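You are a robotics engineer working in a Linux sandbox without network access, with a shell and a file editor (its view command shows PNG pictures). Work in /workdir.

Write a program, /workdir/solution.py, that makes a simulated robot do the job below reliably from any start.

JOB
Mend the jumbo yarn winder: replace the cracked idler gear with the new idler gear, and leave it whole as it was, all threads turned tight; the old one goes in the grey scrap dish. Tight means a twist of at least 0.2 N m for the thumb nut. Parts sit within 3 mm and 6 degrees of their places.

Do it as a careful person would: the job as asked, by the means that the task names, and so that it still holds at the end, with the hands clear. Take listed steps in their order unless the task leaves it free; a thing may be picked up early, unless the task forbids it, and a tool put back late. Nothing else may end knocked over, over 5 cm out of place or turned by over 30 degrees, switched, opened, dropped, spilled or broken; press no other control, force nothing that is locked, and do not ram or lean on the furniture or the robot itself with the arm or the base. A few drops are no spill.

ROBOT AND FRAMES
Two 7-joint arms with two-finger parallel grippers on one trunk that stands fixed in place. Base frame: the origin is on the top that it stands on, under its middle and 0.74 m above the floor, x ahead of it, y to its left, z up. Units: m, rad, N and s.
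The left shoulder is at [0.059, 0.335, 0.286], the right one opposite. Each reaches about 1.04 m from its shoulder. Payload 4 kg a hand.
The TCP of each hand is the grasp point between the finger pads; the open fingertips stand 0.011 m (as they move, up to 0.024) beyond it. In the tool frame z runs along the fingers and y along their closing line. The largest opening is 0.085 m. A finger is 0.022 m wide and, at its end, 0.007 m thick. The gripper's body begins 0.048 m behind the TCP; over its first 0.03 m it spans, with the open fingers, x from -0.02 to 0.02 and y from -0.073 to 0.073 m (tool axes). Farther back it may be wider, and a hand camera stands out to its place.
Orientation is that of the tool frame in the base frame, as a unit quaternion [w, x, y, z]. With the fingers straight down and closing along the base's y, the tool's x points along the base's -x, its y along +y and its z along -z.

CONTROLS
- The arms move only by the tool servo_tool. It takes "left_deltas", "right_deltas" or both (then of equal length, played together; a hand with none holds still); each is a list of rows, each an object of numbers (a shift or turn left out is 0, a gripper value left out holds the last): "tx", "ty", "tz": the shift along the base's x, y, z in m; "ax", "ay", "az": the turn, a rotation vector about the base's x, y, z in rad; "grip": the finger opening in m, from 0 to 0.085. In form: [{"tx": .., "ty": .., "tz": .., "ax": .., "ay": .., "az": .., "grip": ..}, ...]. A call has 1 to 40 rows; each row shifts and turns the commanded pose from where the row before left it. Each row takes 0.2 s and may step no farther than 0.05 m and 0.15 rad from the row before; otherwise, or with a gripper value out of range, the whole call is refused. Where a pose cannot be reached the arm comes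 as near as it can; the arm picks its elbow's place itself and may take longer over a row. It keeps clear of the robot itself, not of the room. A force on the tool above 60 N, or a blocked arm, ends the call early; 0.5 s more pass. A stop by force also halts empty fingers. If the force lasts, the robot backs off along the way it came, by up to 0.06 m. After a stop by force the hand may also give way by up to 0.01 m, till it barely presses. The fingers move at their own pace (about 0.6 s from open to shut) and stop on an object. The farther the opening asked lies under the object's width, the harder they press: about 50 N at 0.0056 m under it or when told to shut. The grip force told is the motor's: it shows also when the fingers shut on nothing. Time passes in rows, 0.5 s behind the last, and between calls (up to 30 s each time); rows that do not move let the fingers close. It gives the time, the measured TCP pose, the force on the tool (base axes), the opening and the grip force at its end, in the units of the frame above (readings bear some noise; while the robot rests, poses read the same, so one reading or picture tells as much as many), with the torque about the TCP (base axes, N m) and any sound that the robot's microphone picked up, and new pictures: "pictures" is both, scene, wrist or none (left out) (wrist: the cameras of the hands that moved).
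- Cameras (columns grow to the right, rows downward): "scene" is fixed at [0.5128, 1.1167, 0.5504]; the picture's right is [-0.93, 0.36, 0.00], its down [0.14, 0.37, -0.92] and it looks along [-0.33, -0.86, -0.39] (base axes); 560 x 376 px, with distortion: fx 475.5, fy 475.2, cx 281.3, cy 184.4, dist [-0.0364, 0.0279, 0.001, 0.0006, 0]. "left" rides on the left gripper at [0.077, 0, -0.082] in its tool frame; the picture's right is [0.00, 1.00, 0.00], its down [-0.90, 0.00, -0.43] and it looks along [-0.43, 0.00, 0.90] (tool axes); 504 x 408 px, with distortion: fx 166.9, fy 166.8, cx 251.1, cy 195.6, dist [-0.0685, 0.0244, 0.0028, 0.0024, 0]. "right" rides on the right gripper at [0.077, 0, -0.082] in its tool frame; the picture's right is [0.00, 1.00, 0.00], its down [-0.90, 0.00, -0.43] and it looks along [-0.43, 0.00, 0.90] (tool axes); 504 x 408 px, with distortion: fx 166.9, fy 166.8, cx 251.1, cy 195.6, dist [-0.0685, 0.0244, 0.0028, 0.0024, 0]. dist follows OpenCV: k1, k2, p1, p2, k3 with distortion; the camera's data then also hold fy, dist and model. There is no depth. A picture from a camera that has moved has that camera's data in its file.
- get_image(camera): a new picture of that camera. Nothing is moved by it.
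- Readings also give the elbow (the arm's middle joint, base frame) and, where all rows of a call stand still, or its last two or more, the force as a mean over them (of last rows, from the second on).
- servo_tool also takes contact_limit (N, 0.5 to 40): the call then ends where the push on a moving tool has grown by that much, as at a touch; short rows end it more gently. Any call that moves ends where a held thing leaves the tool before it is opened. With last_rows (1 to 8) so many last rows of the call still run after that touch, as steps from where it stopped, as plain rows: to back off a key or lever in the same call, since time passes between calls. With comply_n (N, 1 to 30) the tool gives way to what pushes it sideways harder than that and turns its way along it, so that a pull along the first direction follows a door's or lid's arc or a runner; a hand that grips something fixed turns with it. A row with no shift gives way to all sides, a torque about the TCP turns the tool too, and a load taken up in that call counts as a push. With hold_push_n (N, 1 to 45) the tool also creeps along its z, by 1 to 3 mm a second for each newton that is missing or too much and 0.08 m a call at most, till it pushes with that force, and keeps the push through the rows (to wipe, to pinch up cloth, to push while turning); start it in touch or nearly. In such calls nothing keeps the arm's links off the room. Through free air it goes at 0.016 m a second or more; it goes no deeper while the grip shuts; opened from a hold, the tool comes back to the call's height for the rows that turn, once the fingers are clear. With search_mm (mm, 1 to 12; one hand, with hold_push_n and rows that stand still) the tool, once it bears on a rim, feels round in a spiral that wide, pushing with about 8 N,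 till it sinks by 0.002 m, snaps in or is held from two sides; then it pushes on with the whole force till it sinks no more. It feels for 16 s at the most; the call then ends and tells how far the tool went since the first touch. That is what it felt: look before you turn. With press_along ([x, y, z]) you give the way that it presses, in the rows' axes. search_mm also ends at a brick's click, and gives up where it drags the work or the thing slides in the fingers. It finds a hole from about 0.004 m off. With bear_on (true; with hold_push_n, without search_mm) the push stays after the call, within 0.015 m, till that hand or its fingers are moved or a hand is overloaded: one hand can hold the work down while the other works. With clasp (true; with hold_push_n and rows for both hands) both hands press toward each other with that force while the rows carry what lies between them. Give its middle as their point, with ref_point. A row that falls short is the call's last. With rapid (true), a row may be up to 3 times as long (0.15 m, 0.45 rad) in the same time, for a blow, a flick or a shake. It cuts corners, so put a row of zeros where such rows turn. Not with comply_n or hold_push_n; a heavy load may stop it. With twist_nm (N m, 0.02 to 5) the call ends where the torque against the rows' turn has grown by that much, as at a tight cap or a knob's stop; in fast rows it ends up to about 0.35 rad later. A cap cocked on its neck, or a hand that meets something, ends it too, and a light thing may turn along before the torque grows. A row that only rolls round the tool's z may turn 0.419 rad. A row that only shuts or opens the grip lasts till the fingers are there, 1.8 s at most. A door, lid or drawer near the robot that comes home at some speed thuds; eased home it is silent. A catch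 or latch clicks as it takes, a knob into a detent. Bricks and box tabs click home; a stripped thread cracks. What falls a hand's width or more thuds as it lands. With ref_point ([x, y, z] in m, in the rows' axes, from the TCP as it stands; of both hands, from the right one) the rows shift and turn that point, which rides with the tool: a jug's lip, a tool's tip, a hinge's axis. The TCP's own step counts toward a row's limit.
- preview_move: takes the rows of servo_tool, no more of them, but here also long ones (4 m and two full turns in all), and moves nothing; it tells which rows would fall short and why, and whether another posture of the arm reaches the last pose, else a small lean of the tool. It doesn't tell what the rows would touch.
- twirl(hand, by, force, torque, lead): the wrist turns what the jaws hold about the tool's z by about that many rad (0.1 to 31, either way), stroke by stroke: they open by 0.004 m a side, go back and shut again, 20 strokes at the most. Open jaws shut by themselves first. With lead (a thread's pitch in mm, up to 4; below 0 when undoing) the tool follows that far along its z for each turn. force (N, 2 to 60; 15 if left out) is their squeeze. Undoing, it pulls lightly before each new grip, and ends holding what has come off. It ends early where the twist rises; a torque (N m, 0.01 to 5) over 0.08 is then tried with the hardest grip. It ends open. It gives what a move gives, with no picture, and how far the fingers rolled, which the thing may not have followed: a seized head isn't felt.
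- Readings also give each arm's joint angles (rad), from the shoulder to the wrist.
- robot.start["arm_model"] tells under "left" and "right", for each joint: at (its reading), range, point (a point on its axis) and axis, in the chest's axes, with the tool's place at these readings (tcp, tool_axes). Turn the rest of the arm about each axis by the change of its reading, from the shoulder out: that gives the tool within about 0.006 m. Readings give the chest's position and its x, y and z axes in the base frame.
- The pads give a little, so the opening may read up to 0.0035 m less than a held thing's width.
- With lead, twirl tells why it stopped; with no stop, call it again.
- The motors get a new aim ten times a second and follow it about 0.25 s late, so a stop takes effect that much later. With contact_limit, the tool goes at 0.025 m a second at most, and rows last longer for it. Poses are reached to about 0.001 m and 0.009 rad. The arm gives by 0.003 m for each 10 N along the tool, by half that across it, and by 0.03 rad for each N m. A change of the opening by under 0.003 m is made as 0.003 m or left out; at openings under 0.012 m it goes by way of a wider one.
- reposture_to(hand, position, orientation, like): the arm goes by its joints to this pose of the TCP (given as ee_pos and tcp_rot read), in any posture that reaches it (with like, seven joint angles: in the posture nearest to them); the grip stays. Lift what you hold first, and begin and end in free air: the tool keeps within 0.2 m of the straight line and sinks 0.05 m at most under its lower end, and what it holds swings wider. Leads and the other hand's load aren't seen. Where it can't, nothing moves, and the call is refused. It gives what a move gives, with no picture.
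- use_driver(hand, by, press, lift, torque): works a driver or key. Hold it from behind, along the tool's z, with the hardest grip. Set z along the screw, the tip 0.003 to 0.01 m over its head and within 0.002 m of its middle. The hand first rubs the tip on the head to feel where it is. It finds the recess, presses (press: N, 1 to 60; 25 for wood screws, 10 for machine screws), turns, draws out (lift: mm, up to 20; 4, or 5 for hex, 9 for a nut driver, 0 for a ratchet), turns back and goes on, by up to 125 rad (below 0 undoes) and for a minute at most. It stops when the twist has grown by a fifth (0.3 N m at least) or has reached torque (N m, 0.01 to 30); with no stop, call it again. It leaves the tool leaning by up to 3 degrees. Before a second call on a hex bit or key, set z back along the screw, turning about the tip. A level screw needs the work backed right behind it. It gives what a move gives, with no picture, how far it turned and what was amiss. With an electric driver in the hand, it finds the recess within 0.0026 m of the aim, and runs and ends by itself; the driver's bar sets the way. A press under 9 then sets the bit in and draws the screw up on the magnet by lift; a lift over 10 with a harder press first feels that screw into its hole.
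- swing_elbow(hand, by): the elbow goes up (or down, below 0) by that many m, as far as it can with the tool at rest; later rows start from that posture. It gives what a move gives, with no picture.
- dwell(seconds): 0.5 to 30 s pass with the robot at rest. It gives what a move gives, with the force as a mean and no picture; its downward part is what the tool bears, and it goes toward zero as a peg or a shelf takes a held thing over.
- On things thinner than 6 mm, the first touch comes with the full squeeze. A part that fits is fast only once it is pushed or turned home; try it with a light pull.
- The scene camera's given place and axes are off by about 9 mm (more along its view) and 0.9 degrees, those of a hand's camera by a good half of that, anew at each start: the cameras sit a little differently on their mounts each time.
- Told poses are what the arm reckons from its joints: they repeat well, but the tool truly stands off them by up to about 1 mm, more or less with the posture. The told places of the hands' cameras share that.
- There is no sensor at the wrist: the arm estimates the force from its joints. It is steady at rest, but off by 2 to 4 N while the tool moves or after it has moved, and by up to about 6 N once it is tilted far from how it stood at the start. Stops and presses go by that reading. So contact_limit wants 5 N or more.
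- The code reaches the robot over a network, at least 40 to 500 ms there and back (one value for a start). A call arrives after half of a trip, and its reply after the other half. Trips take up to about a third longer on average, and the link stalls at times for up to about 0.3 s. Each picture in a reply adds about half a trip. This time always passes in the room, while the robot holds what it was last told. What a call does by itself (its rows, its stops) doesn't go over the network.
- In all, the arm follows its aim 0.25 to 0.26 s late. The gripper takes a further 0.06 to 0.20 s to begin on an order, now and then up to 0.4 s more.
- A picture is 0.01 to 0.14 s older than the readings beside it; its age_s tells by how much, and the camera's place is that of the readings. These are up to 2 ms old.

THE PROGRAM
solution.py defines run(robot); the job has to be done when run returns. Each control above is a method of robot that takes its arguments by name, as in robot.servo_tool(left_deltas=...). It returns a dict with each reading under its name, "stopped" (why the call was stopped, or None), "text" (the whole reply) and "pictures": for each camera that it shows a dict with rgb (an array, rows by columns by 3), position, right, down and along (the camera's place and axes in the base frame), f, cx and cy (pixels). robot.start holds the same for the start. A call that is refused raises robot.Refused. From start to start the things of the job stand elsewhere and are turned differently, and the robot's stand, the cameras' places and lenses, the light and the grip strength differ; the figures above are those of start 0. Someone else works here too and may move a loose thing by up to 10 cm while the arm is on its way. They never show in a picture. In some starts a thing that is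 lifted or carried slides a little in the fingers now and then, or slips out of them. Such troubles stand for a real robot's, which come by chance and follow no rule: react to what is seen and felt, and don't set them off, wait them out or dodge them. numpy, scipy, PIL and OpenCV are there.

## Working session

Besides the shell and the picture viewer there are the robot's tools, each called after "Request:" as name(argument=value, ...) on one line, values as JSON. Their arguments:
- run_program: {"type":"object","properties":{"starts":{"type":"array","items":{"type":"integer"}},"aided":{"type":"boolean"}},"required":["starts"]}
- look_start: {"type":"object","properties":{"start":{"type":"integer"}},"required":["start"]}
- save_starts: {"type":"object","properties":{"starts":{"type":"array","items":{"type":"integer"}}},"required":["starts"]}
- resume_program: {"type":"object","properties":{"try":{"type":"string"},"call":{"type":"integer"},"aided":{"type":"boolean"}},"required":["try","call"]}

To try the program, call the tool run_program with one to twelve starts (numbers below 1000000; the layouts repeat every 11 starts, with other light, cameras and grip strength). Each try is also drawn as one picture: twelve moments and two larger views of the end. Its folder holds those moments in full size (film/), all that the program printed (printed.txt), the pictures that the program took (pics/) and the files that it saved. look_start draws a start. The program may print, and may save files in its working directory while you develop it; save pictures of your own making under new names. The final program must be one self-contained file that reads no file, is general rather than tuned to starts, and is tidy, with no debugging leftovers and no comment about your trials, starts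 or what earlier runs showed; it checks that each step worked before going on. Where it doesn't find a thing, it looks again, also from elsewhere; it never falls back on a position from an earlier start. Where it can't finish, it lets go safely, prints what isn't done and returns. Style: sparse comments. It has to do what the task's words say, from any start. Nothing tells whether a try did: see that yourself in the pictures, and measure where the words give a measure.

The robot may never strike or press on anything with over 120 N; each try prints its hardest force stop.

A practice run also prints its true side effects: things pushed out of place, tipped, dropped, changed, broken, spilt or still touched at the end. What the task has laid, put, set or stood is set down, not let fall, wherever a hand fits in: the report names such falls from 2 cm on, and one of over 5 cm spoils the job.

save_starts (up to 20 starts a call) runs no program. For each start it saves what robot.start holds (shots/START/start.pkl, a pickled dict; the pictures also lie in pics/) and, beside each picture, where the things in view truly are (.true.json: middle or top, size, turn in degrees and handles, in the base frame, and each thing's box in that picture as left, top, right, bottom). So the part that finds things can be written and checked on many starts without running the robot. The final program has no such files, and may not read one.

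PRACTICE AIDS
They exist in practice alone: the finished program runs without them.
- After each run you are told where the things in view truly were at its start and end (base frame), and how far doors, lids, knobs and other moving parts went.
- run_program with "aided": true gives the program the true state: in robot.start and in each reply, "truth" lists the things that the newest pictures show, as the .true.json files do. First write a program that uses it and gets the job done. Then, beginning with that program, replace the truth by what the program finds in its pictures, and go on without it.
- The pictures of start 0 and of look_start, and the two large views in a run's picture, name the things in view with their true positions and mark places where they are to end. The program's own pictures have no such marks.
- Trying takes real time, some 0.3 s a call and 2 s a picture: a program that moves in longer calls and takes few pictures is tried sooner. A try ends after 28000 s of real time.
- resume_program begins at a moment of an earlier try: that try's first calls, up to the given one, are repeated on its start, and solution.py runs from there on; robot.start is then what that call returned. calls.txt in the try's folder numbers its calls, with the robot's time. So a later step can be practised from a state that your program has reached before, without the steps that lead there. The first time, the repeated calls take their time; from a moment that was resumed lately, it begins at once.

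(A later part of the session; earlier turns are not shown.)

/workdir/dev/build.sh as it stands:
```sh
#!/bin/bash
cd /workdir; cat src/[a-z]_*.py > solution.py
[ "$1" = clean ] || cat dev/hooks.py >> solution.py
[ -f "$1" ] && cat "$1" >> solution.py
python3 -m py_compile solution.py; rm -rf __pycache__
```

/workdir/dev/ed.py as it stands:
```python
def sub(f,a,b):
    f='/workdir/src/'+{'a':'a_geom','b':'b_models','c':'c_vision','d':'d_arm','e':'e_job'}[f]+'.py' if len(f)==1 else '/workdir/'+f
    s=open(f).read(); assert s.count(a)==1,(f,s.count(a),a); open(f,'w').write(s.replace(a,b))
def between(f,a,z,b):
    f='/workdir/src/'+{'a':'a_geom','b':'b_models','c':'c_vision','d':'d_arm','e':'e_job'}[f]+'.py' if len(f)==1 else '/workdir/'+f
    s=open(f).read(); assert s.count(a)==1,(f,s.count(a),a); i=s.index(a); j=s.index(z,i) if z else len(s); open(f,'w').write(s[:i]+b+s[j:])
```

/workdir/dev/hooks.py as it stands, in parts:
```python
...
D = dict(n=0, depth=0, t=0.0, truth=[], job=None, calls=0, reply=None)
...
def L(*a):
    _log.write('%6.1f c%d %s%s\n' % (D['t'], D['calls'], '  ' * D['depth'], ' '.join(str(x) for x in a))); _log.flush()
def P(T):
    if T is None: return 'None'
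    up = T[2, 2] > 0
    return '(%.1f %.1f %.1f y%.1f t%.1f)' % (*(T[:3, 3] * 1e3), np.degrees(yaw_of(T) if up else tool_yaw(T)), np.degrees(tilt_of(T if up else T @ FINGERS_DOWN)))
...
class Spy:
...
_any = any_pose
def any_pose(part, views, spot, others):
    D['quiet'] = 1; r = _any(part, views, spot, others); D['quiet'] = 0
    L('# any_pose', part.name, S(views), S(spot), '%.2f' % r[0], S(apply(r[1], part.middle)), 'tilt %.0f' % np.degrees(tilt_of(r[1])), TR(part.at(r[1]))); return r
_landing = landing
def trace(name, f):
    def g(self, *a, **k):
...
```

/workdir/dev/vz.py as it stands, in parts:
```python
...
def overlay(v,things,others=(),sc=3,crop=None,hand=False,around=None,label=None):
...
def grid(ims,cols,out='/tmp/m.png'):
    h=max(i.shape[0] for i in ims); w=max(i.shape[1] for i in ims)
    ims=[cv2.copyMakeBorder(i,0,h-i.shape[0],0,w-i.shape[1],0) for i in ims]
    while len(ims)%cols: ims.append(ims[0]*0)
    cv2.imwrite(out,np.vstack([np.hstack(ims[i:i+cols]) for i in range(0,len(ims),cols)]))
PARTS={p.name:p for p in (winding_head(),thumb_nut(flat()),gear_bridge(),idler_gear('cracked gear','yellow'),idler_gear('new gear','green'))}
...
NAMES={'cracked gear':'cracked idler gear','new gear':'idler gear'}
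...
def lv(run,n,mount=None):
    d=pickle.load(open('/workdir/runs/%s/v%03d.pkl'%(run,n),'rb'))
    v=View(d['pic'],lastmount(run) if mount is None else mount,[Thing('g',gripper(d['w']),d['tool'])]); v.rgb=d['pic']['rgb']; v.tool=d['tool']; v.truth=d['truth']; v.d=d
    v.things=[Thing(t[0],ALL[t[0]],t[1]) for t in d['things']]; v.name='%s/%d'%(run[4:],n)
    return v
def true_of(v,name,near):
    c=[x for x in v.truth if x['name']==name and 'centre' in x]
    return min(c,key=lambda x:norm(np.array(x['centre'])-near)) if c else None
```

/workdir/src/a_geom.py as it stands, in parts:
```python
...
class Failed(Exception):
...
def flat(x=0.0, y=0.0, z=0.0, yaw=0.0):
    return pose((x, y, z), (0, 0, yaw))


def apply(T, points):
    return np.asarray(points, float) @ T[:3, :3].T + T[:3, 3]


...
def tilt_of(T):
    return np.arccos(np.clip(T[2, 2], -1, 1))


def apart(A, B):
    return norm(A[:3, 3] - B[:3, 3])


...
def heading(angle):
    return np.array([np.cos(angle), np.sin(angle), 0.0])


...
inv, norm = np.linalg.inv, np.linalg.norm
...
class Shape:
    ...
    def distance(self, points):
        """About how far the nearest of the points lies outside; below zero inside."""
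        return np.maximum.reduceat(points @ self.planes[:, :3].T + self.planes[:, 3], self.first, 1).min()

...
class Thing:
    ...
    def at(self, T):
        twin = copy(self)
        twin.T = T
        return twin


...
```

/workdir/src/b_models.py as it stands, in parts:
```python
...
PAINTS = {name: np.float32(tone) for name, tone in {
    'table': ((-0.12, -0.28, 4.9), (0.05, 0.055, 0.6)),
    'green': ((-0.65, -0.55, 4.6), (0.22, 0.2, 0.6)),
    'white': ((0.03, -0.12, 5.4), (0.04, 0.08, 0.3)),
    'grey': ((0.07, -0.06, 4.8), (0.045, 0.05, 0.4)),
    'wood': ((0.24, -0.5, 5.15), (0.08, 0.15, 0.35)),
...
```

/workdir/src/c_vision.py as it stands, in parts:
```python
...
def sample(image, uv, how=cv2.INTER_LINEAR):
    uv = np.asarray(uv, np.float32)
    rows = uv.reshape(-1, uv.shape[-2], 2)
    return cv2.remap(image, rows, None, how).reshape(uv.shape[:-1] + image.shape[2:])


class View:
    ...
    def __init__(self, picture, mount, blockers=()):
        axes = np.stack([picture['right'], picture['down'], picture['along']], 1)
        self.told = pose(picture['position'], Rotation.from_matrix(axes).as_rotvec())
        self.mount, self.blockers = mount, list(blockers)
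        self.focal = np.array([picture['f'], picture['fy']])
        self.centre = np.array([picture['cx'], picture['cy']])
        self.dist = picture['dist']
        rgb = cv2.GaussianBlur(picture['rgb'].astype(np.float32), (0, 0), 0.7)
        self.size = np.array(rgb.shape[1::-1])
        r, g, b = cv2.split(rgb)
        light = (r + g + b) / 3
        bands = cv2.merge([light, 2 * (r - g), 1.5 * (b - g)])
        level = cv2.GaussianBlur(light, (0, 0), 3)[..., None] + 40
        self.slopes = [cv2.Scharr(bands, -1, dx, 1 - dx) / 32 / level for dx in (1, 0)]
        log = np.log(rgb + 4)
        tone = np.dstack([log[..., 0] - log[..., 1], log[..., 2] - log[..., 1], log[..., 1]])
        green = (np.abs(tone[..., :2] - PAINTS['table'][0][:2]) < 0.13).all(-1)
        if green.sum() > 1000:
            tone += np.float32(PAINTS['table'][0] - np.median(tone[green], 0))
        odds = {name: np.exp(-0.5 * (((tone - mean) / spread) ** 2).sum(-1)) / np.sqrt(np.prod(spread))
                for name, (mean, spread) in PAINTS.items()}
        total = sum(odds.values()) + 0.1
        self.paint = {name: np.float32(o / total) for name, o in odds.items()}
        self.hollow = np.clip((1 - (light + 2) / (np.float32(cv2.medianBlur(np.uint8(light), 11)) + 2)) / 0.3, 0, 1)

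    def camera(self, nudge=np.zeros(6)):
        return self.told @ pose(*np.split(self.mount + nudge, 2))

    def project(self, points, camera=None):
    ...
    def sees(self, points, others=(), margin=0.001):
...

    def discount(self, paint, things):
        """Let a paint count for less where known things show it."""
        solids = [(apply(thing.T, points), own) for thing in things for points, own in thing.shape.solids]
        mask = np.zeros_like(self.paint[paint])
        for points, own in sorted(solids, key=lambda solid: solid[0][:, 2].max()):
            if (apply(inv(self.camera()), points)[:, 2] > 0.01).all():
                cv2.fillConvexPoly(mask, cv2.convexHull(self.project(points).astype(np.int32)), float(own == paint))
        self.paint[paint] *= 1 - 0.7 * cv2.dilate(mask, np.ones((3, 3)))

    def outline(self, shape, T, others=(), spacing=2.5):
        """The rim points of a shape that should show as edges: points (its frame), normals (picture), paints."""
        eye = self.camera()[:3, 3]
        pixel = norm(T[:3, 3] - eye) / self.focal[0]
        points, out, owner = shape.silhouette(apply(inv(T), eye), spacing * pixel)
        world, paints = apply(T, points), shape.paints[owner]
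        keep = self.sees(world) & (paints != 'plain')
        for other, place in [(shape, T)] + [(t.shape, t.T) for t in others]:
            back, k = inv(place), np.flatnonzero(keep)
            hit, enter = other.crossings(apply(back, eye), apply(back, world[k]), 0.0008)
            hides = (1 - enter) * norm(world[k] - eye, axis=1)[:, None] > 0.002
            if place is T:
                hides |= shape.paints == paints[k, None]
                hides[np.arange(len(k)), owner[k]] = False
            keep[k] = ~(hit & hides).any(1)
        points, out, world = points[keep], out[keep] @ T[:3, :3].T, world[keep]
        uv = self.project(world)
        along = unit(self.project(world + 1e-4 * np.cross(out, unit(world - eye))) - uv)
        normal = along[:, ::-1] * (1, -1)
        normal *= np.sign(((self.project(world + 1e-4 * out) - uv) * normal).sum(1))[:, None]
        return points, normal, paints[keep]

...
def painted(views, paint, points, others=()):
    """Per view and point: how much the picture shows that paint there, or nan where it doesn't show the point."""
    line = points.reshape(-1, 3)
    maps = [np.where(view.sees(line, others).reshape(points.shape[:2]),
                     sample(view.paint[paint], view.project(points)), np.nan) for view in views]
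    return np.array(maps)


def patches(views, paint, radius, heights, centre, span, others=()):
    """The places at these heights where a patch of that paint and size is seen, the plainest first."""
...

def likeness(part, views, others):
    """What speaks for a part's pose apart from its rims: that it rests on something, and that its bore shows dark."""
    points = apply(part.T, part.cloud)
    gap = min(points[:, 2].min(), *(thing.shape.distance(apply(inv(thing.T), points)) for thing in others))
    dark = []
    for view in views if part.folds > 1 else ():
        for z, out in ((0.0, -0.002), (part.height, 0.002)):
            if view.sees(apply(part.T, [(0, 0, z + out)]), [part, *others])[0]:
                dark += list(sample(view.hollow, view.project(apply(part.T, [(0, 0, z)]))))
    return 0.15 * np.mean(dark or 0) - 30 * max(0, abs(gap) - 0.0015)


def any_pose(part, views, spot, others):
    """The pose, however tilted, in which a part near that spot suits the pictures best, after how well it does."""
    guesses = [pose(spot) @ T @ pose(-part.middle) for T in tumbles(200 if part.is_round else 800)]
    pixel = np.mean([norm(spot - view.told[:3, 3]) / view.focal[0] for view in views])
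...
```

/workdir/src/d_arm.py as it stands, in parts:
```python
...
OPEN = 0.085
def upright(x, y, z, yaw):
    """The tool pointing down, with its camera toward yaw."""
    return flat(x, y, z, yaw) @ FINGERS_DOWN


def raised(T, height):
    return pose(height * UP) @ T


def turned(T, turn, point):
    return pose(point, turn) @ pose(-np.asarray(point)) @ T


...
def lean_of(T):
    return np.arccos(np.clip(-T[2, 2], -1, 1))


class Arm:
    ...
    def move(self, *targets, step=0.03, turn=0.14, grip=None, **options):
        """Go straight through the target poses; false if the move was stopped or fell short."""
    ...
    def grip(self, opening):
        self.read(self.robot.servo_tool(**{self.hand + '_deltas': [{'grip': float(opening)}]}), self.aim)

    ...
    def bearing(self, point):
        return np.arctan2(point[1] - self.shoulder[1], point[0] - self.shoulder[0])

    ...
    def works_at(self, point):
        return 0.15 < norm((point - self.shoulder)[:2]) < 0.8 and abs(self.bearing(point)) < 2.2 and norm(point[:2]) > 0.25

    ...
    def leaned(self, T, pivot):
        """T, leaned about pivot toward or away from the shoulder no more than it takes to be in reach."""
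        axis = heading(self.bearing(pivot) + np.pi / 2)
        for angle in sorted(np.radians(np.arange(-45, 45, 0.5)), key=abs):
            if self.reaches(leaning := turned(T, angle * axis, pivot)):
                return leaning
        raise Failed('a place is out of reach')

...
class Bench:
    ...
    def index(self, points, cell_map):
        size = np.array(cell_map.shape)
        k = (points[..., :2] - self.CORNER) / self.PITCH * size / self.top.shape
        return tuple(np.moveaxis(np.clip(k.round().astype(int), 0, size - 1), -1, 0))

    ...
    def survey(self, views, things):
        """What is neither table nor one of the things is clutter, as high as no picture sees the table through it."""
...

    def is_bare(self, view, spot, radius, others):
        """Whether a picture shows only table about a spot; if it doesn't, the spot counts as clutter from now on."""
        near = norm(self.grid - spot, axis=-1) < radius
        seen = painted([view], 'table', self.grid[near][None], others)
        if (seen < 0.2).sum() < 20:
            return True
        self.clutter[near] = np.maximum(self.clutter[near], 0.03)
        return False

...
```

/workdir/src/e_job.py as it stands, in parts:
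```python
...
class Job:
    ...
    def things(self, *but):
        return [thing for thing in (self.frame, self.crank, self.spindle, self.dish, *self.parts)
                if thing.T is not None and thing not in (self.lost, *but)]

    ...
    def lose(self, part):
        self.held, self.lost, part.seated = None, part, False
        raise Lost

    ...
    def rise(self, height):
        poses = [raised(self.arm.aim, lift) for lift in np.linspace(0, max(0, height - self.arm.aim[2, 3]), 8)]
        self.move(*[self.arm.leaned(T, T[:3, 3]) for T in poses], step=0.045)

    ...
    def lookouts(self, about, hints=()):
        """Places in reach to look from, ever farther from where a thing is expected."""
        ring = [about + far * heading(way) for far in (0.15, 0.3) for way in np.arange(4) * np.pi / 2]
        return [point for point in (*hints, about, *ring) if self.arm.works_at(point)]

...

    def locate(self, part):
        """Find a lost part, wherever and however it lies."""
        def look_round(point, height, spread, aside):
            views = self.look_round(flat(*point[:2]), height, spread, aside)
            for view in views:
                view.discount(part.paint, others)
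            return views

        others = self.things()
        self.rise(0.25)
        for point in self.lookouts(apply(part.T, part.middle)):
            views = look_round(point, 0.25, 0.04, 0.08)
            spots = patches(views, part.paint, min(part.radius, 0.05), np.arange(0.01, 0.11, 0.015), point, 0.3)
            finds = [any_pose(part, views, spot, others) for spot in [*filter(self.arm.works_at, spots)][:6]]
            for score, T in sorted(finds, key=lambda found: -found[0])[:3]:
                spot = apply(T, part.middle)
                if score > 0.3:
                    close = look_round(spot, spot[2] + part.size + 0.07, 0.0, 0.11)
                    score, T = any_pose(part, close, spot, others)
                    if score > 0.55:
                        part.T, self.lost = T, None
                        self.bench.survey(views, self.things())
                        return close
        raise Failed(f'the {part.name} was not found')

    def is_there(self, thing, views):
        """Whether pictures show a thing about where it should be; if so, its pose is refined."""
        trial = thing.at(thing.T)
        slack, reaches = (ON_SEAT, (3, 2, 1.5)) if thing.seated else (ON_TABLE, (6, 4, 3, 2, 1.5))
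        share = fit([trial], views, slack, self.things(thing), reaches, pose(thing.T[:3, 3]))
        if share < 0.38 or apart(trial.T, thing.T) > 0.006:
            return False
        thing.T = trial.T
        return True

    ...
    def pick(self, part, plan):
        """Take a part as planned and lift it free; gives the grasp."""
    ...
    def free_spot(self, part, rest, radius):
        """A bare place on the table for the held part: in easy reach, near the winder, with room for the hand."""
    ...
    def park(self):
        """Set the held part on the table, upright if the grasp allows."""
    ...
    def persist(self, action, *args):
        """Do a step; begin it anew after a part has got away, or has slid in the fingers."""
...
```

View /tmp/m.png

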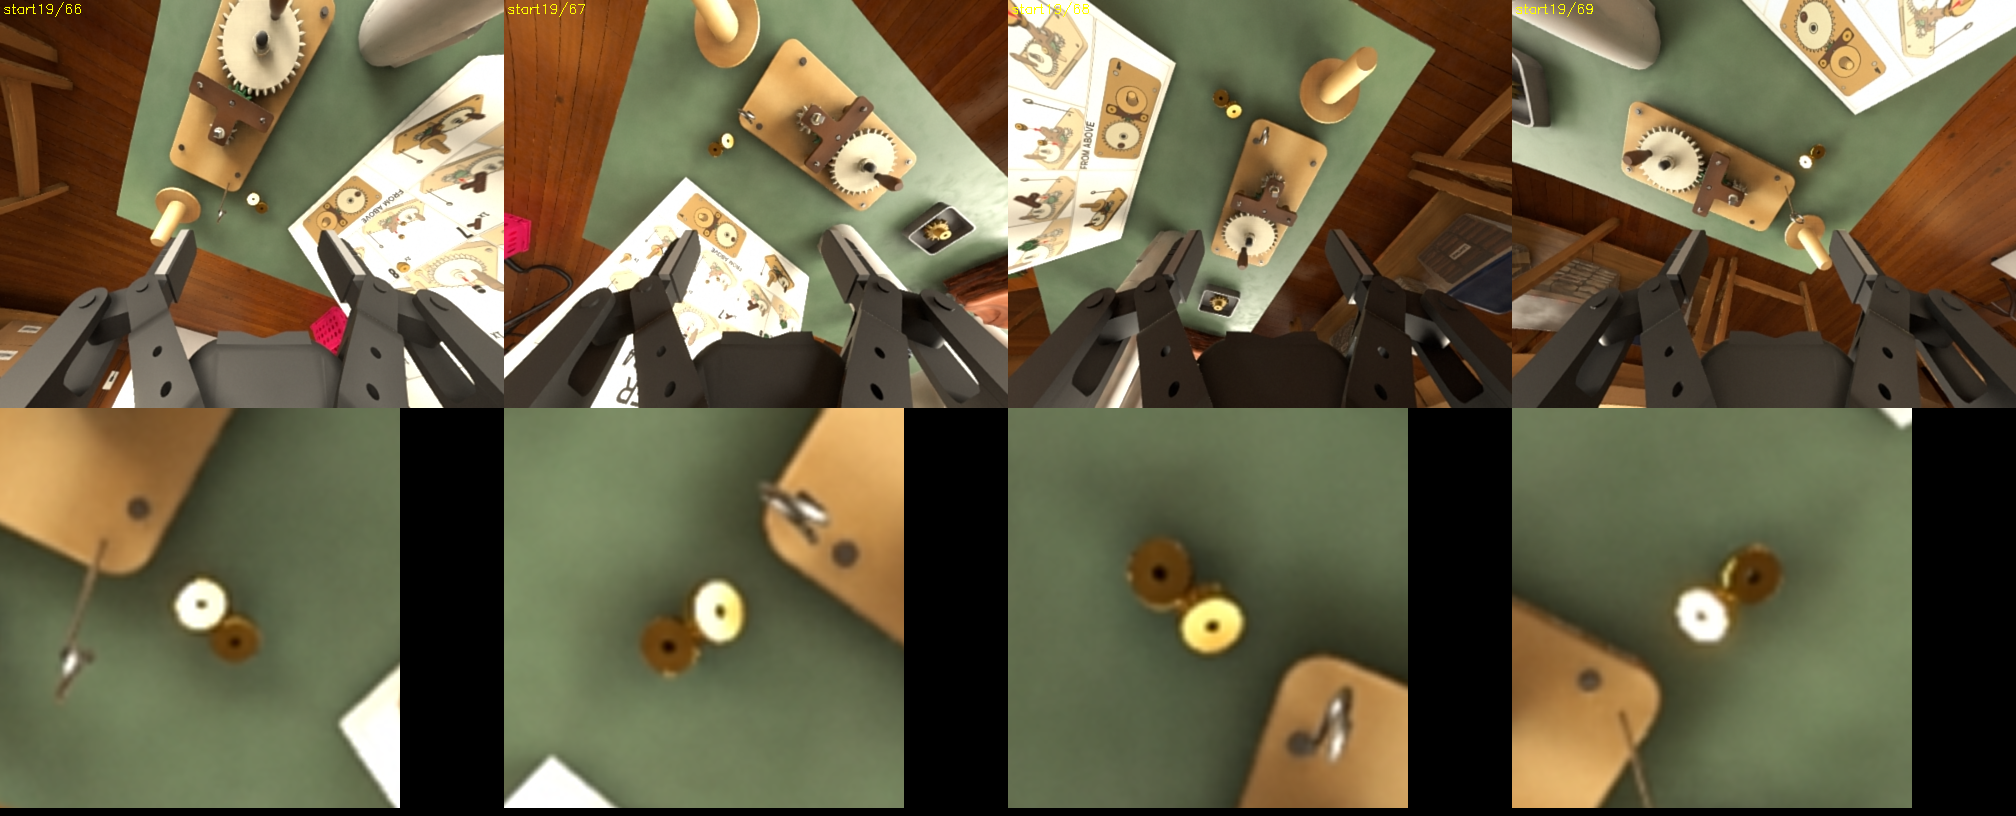

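```bash
cd /workdir && cat > /tmp/e.py <<'E'
from ed import *
between('c','    def discount(self','    def outline','''    def single_out(self, paint, things):
        """Let a paint stand for whatever is new in the picture, and count for less where known things show it."""
        solids = [(apply(thing.T, points), own) for thing in things for points, own in thing.shape.solids]
        names, back = ['table', *sorted({own for _, own in solids})], inv(self.camera())
        drawn = np.zeros(self.tone.shape[:2], np.uint8)
        for points, own in sorted(solids, key=lambda solid: solid[0][:, 2].max()):
            if (apply(back, points)[:, 2] > 0.01).all():
                cv2.fillConvexPoly(drawn, cv2.convexHull(self.project(points).astype(np.int32)), names.index(own))
        strange = np.ones(drawn.shape, np.float32)
        for k, name in enumerate(names):
            near = cv2.dilate(np.uint8(drawn == k), np.ones((5, 5))) > 0
            if name == 'plain' or not near.any():
                strange[near] = 0
                continue
            usual = PAINTS[name][0] if name == 'table' else np.median(self.tone[drawn == k], 0)
            off = (((self.tone - usual) / (0.2, 0.3, 1.0)) ** 2).sum(-1)
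            strange[near] = np.minimum(strange, np.clip(off / 2 - 0.5, 0, 1))[near]
            if name == paint:
                self.paint[paint][near] *= 0.3
        self.strange = strange
        self.paint[paint] = np.maximum(self.paint[paint], strange)

''')
sub('c','''        odds = {name''','''        self.tone = tone
        odds = {name''')
E
dev/py /tmp/e.py; cat > /tmp/a.py <<'E'
from vz import *
ims=[];b=[];c=[]
for run,n in (('026_start19',67),('026_start19',90),('026_start23',31),('026_start23',67)):
    v=lv(run,n); g=lambda m:cv2.cvtColor(np.uint8(m*255),cv2.COLOR_GRAY2BGR)[:300]
    ims.append(overlay(v,[],sc=1,label=v.name)[:300]); c.append(g(v.paint['brass'])); v.single_out('brass',v.things); b.append(g(v.strange))
grid(ims+b+c,4)
E
dev/py /tmp/a.py
```

```text
(no output)
```

View /tmp/m.png

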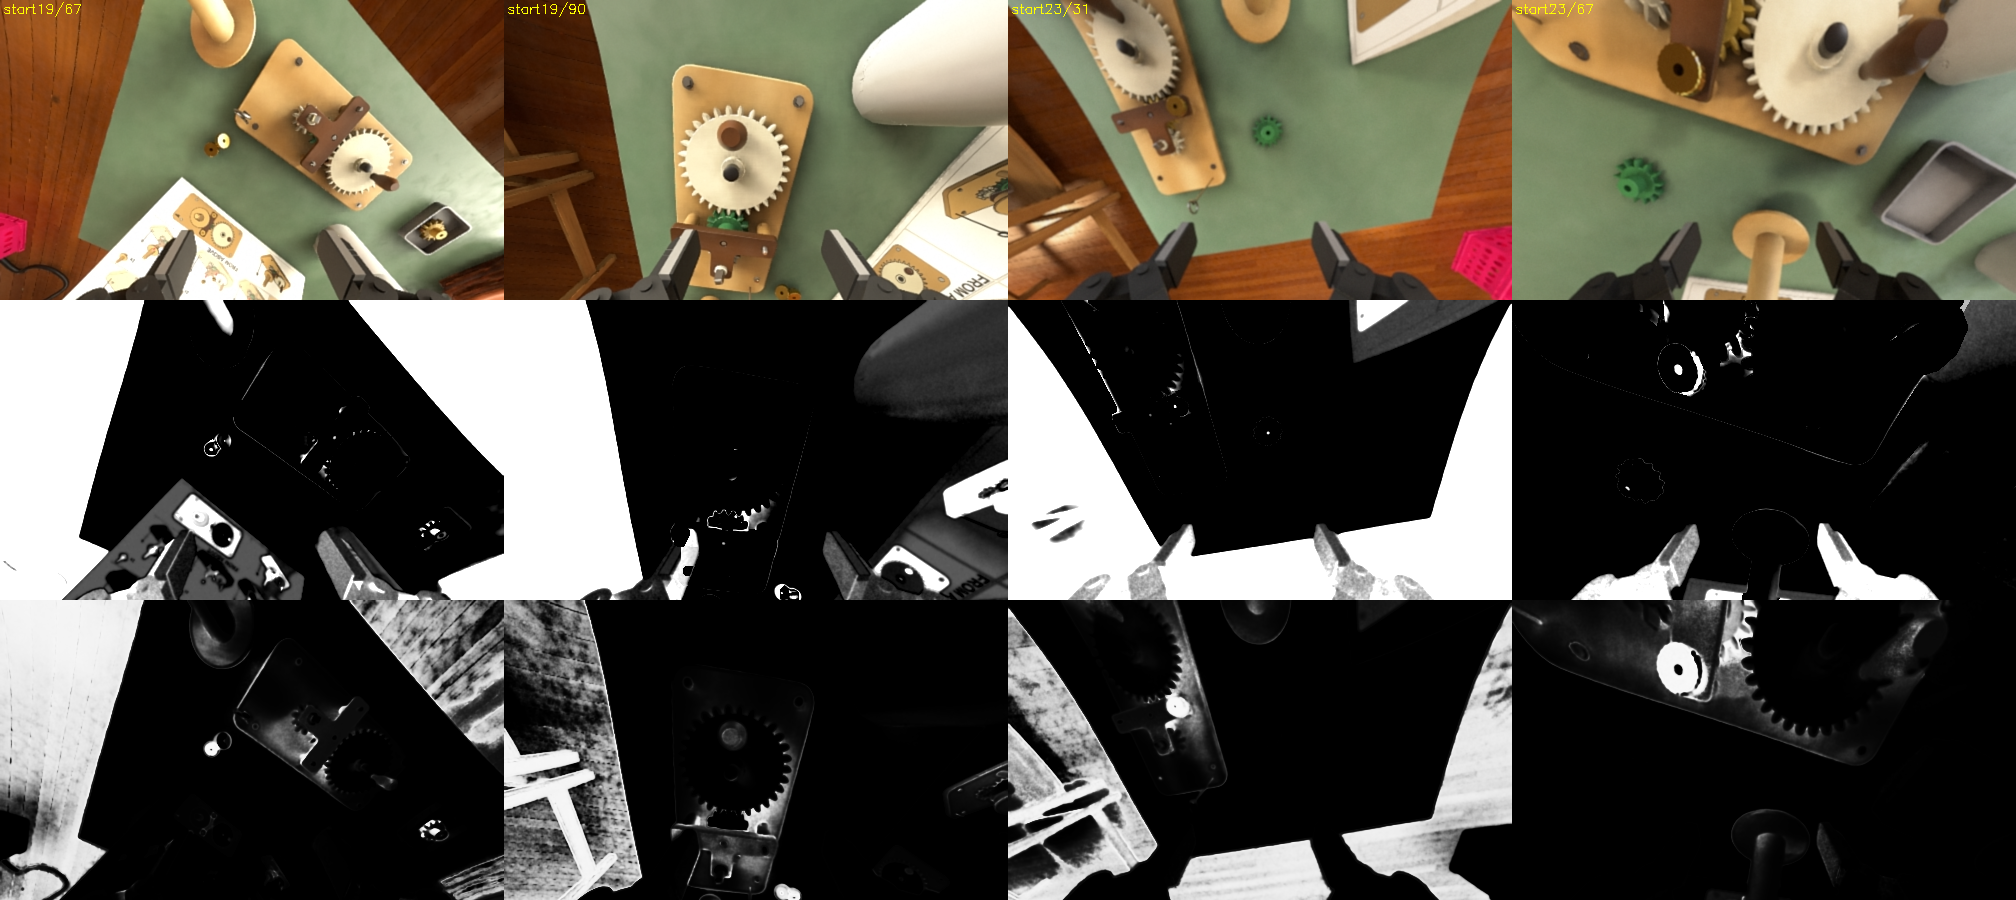

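```bash
cd /workdir && cat > /tmp/e.py <<'E'
from ed import *
between('c','    def single_out(self','    def outline','''    def single_out(self, paint, things):
        """Mark as 'new' what neither the table nor these things explain, and let that stand for the paint."""
        solids = [(apply(thing.T, points), own) for thing in things for points, own in thing.shape.solids]
        names, back = ['table', *sorted({own for _, own in solids})], inv(self.camera())
        drawn = np.zeros(self.tone.shape[:2], np.uint8)
        for points, own in sorted(solids, key=lambda solid: solid[0][:, 2].max()):
            if (apply(back, points)[:, 2] > 0.01).all():
                cv2.fillConvexPoly(drawn, cv2.convexHull(self.project(points).astype(np.int32)), names.index(own))
        known, alike = np.zeros((2, *drawn.shape), np.float32)
        for k in np.unique(drawn):
            near = cv2.dilate(np.uint8(drawn == k), np.ones((5, 5)))
            off = (((self.tone - np.median(self.tone[drawn == k], 0)) / (0.2, 0.3, 1.0)) ** 2).sum(-1)
            usual = {'table': self.paint['table'], 'plain': 1}.get(names[k], np.clip(1.5 - off / 2, 0, 1))
            known = np.maximum(known, np.float32(near * usual))
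            if names[k] == paint:
                alike = near * self.paint[paint]
        self.paint['new'], self.paint[paint] = 1 - known, np.maximum(1 - known, alike)

''')
between('c','def likeness(','def any_pose','''def likeness(part, views, others):
    """What speaks for a part's pose besides its rims: it shows there, rests on something, and its bore is dark."""
    points = apply(part.T, part.cloud)
    gap = min(points[:, 2].min(), *(thing.shape.distance(apply(inv(thing.T), points)) for thing in others))
    shown = painted(views, part.paint, points[None], others)
    dark = []
    for view in views if part.folds > 1 else ():
        for z, out in ((0.0, -0.002), (part.height, 0.002)):
            if view.sees(apply(part.T, [(0, 0, z + out)]), [part, *others])[0]:
                dark += list(sample(view.hollow, view.project(apply(part.T, [(0, 0, z)]))))
    return (0.15 * np.mean(dark or 0) - 30 * max(0, abs(gap) - 0.0015)
            - max(0, 0.65 - np.nansum(shown) / (np.isfinite(shown).sum() + 0.2 * len(points))))


''')
between('e','    def locate(self','    def is_there','''    def locate(self, part):
        """Find a lost part, wherever and however it lies; gives close pictures of it."""
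        def look_round(point, height, spread, aside):
            views = self.look_round(flat(*point[:2]), height, spread, aside)
            for view in views:
                view.single_out(part.paint, others)
            return views

        others, best = self.things(), (0.0, None, None)
        self.rise(0.25)
        for round_, point in enumerate(self.lookouts(apply(part.T, part.middle))):
            views = look_round(point, 0.25, 0.04, 0.08)
            self.bench.survey(views, others)
            spots = patches(views, 'new', min(part.radius, 0.05), np.arange(0.01, 0.11, 0.015), point, 0.3)
            spots = [spot for spot in spots if self.bench.is_top(spot) and self.arm.works_at(spot)][:6]
            finds = [any_pose(part, views, spot, others) for spot in (*spots, np.r_[point[:2], 0.05])]
            for score, T in sorted(finds, key=lambda found: -found[0])[:2]:
                spot = apply(T, part.middle)
                if score > 0.4 and best[0] < 0.75:
                    close = look_round(spot, spot[2] + part.size + 0.07, 0.0, 0.11)
                    best = max(best, (*any_pose(part, close, spot, others), close), key=lambda found: found[0])
            if best[0] > (0.55 if round_ else 0.65):
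                part.T, self.lost = best[1], None
                self.bench.survey(best[2], self.things())
                return best[2]
        raise Failed(f'the {part.name} was not found')

''')
sub('d','''    def is_bare(self''','''    def is_top(self, point):
        return self.top[self.index(point, self.top)]

    def is_bare(self''')
E
dev/py /tmp/e.py; cat > dev/loc.py <<'E'
from vz import *
def loc(run,n0,name,spot=None,show=None,top=6,span=0.3):
    V=[lv(run,n) for n in range(n0,n0+4)]; part=PARTS[name]; others=V[0].things
    for v in V: v.single_out(part.paint,others)
    c=np.mean([v.camera()[:3,3] for v in V],0)
    sp=[np.array(spot)] if spot is not None else [s for s in patches(V,'new',min(part.radius,0.05),np.arange(0.01,0.11,0.015),c,span)][:top]
    res=[]
    for s in sp:
        sc,T=any_pose(part,V,s,others); m=apply(T,(part.shape.corners.max(0)+part.shape.corners.min(0))/2); x=true_of(V[0],NAMES.get(name,name),m) or dict(centre=np.zeros(3),tilt=-1)
        print(run,n0,s.round(3),'%.2f (like %.2f)'%(sc,likeness(part.at(T),V,others)),'tilt %.0f true %d'%(np.degrees(tilt_of(T)),x['tilt']),'d',((m-x['centre'])*1e3).round(1)); res.append((sc,T))
    T=max(res,key=lambda r:r[0])[1]
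    if show is not None: show+=[overlay(v,[part.at(T)],others,around=int(22+part.size*500),sc=150/int(22+part.size*500),label=v.name) for v in V]
E
cat > /tmp/a.py <<'E'
from loc import *
ims=[]
loc('026_start19',66,'thumb nut',show=ims)
loc('026_start23',31,'thumb nut',show=ims)
loc('026_start23',67,'thumb nut',(0.32,-0.254,0.03),show=ims)
loc('026_start19',90,'thumb nut',(0.19,0.508,0.034))
loc('026_start19',22,'gear bridge',top=3)
loc('026_start19',43,'new gear',top=3)
loc('025_start12',67,'thumb nut',top=2)
loc('025_start9',56,'winding head',top=2)
grid(ims,4)
E
dev/py /tmp/a.py
```

```text
026_start19 66 [0.11  0.677 0.01 ] 0.89 (like -0.01) tilt 159 true 45 d [ 0.5 -2.  -0.4]
026_start19 66 [0.246 0.757 0.07 ] 0.11 (like -0.63) tilt 77 true 45 d [137.1  68.4  51. ]
026_start19 66 [0.022 0.349 0.085] -1.49 (like -2.05) tilt 124 true 45 d [ -79.4 -331.9   73.9]
026_start19 66 [-0.014  0.705  0.01 ] 0.52 (like -0.01) tilt 85 true 0 d [-99.   14.    3.2]
026_start19 66 [0.186 0.877 0.01 ] 0.36 (like -0.17) tilt 94 true 45 d [ 85.9 205.9  -5.7]
026_start19 66 [0.27  0.877 0.01 ] 0.33 (like -0.35) tilt 120 true 45 d [163.4 202.   -9. ]
026_start23 31 [ 0.396 -0.113  0.01 ] 0.53 (like 0.02) tilt 114 true 0 d [110.3 270.3 -53.6]
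026_start23 31 [ 0.48  -0.173  0.01 ] 0.42 (like -0.04) tilt 174 true 0 d [186.5 226.7 -61.7]
026_start23 31 [ 0.468 -0.709  0.01 ] 0.40 (like 0.01) tilt 87 true 0 d [ 175.8 -317.7  -55.4]
026_start23 31 [ 0.452 -0.709  0.025] 0.34 (like -0.05) tilt 121 true 0 d [ 152.  -329.2  -49.5]
026_start23 31 [ 0.696 -0.113  0.01 ] 0.29 (like -0.07) tilt 65 true 0 d [415.1 284.9 -59.9]
026_start23 31 [ 0.74  -0.245  0.07 ] -0.91 (like -1.25) tilt 56 true 0 d [461.1 164.6 -13.7]
026_start23 67 [ 0.32  -0.254  0.03 ] -0.12 (like -0.65) tilt 123 true 0 d [ 28.7 139.8 -37.1]
026_start19 90 [0.19  0.508 0.034] 0.27 (like -0.20) tilt 68 true 45 d [  89.1 -175.6   14.6]
026_start19 22 [0.134 0.712 0.01 ] 0.97 (like 0.00) tilt 9 true 9 d [ 0.8 -2.1 -1. ]
026_start19 22 [0.424 0.742 0.01 ] 0.53 (like -0.01) tilt 7 true 9 d [296.5  -2.   -6. ]
026_start19 22 [-0.056  0.672  0.01 ] 0.25 (like -0.28) tilt 69 true 9 d [-133.6  -77.6   13.2]
026_start19 43 [0.251 0.267 0.01 ] 1.01 (like 0.15) tilt 6 true 0 d [ 0.2 -0.9  1.4]
026_start19 43 [0.012 0.017 0.01 ] 0.17 (like -0.19) tilt 60 true 0 d [-227.9 -235.1    9.5]
026_start19 43 [ 0.181 -0.024  0.04 ] 0.33 (like -0.02) tilt 45 true 0 d [ -96.9 -297.    14. ]
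025_start12 67 [ 0.46  -0.391  0.01 ] 1.13 (like 0.13) tilt 172 true 180 d [-1.2 -0.8 -0.4]
025_start12 67 [ 0.428 -0.135  0.01 ] 0.32 (like -0.04) tilt 109 true 180 d [-42.6 257.4   9.7]
025_start9 56 [0.064 0.332 0.01 ] 0.38 (like -0.03) tilt 57 true 99 d [  71.6 -359.5   12.6]
025_start9 56 [-0.012  0.711  0.025] 0.96 (like 0.00) tilt 99 true 99 d [-0.2 -1.1  0.2]
```

View /tmp/m.png

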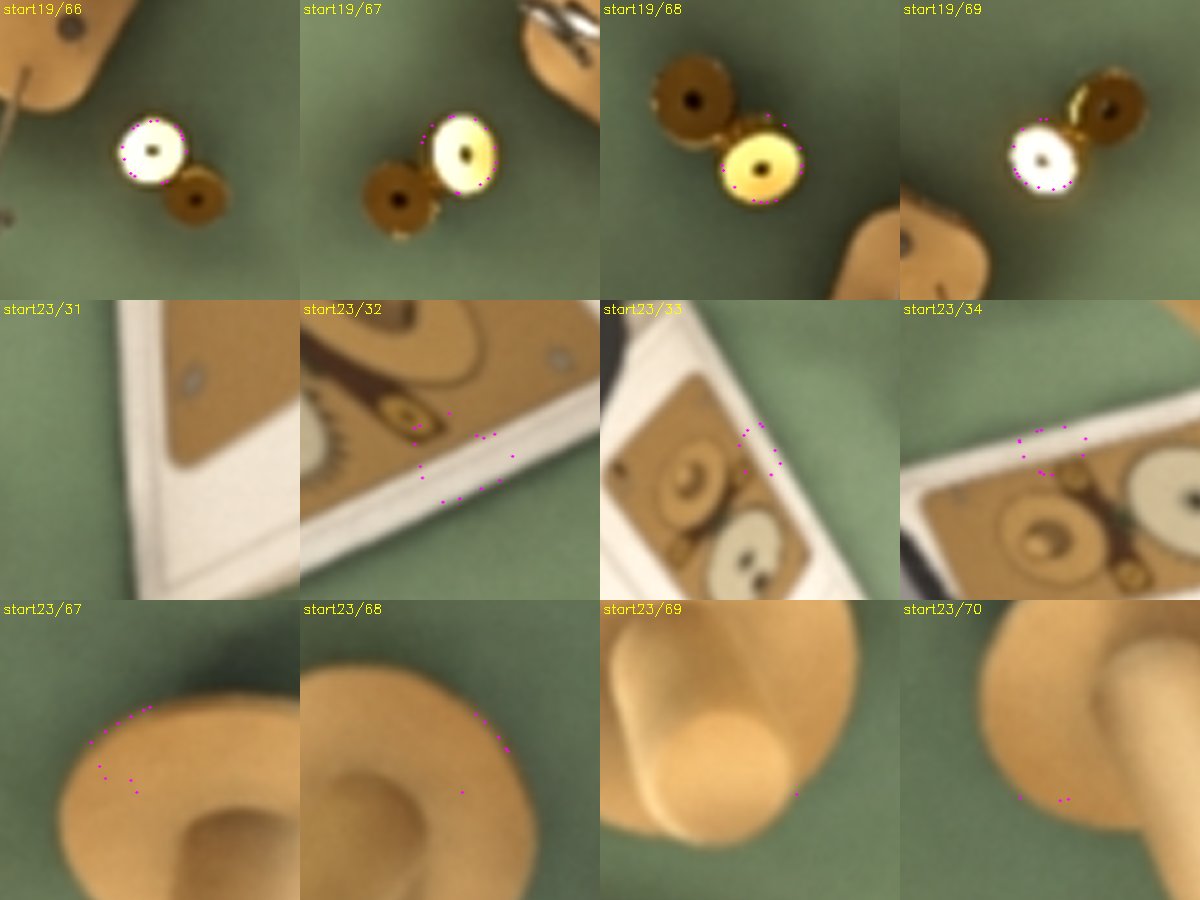

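```bash
cd /workdir && cat > dev/exp4.py <<'E'

# practice: let parts fall along their way to and from the seat, then recover them
def fall(self, part, tilt):
    rng = D.setdefault('rng', np.random.default_rng(int(self.robot.start['pictures']['scene']['rgb'].sum()) + 1))
    self.persist(self.fetch_any, part)
    goal = raised(self.frame.T @ part.seat @ flat(yaw=rng.uniform(-1, 1) if part in self.nuts else 0) @ inv(self.hold), part.rise + 0.012)
    if part.folds > 1: goal = upright(*goal[:3, 3], self.arm.bearing(goal[:3, 3]) + rng.uniform(-1.5, 1.5))
    goal = self.arm.leaned(goal, goal[:3, 3])
    path = self.path(goal, None)
    near = [k for k, T in enumerate(path) if apart(T, goal) < 0.13] or [len(path) - 1]
    far = np.array([apart(path[k], goal) for k in near]); k = near[np.abs(far - rng.uniform(0.0, 0.11)).argmin()]
    if tilt:
        G = raised(self.free_spot(part, flat(), 0.06) @ inv(self.hold), 0.05); path = self.path(G, None); k = len(path)
    try:
        self.move(*path[:max(k, 1)], step=0.04); nxt = path[k:k + 2] or [self.arm.aim]
        if tilt:
            T = self.arm.aim; self.move(turned(T, rng.choice([-1, 1]) * rng.uniform(0.55, 0.8) * heading(self.arm.bearing(T[:3, 3])), T[:3, 3])); nxt = [self.arm.aim]
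        L('# DROP', part.name, 'from', P(part.T))
        self.arm.move(*nxt, grip=OPEN); self.arm.grip(OPEN)
        self.lose(part)
    except Lost: pass
    self.persist(lambda: None)
def fetch_any(self, part):
    for _ in range(3):
        if lean_of(self.pick(part, self.plan_grasp)) < 0.3: return
        self.park()
Job.fall, Job.fetch_any = fall, fetch_any
_steps = Job.steps
def steps(self):
    s = _steps(self); f = lambda p, t=0: ('fall', self.fall, p, t)
    return SCHEDULE(self, s, f)
Job.steps = steps
def SCHEDULE(j, s, f):
    return s[:4] + [s[4 + int(j.robot.start['pictures']['scene']['rgb'].sum()) % 2], ('pick nut', lambda: D.update(nut=next(n for n in j.nuts if not n.seated)))] + [('fall', lambda t=t: j.fall(D['nut'], t)) for t in (0, 0, 0)] + [f(j.head), f(j.head)]
E
cat > /tmp/e.py <<'E'
from ed import *
sub('dev/hooks.py',"_landing = landing\n","""_path = Job.path
def path(self, goal, grip):
    p = _path(self, goal, grip)
    if self.held:
        c = np.array([(T @ self.hold)[:3, 3] for T in p]); L('# carry', self.held.name, 'len %.0f top %.0f rows %d' % (1e3 * norm(np.diff(c, axis=0), axis=1).sum(), 1e3 * c[:, 2].max(), len(p)))
    return p
Job.path = path
""")
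E
dev/py /tmp/e.py; dev/build.sh dev/exp4.py
```

```text
(no output)
```

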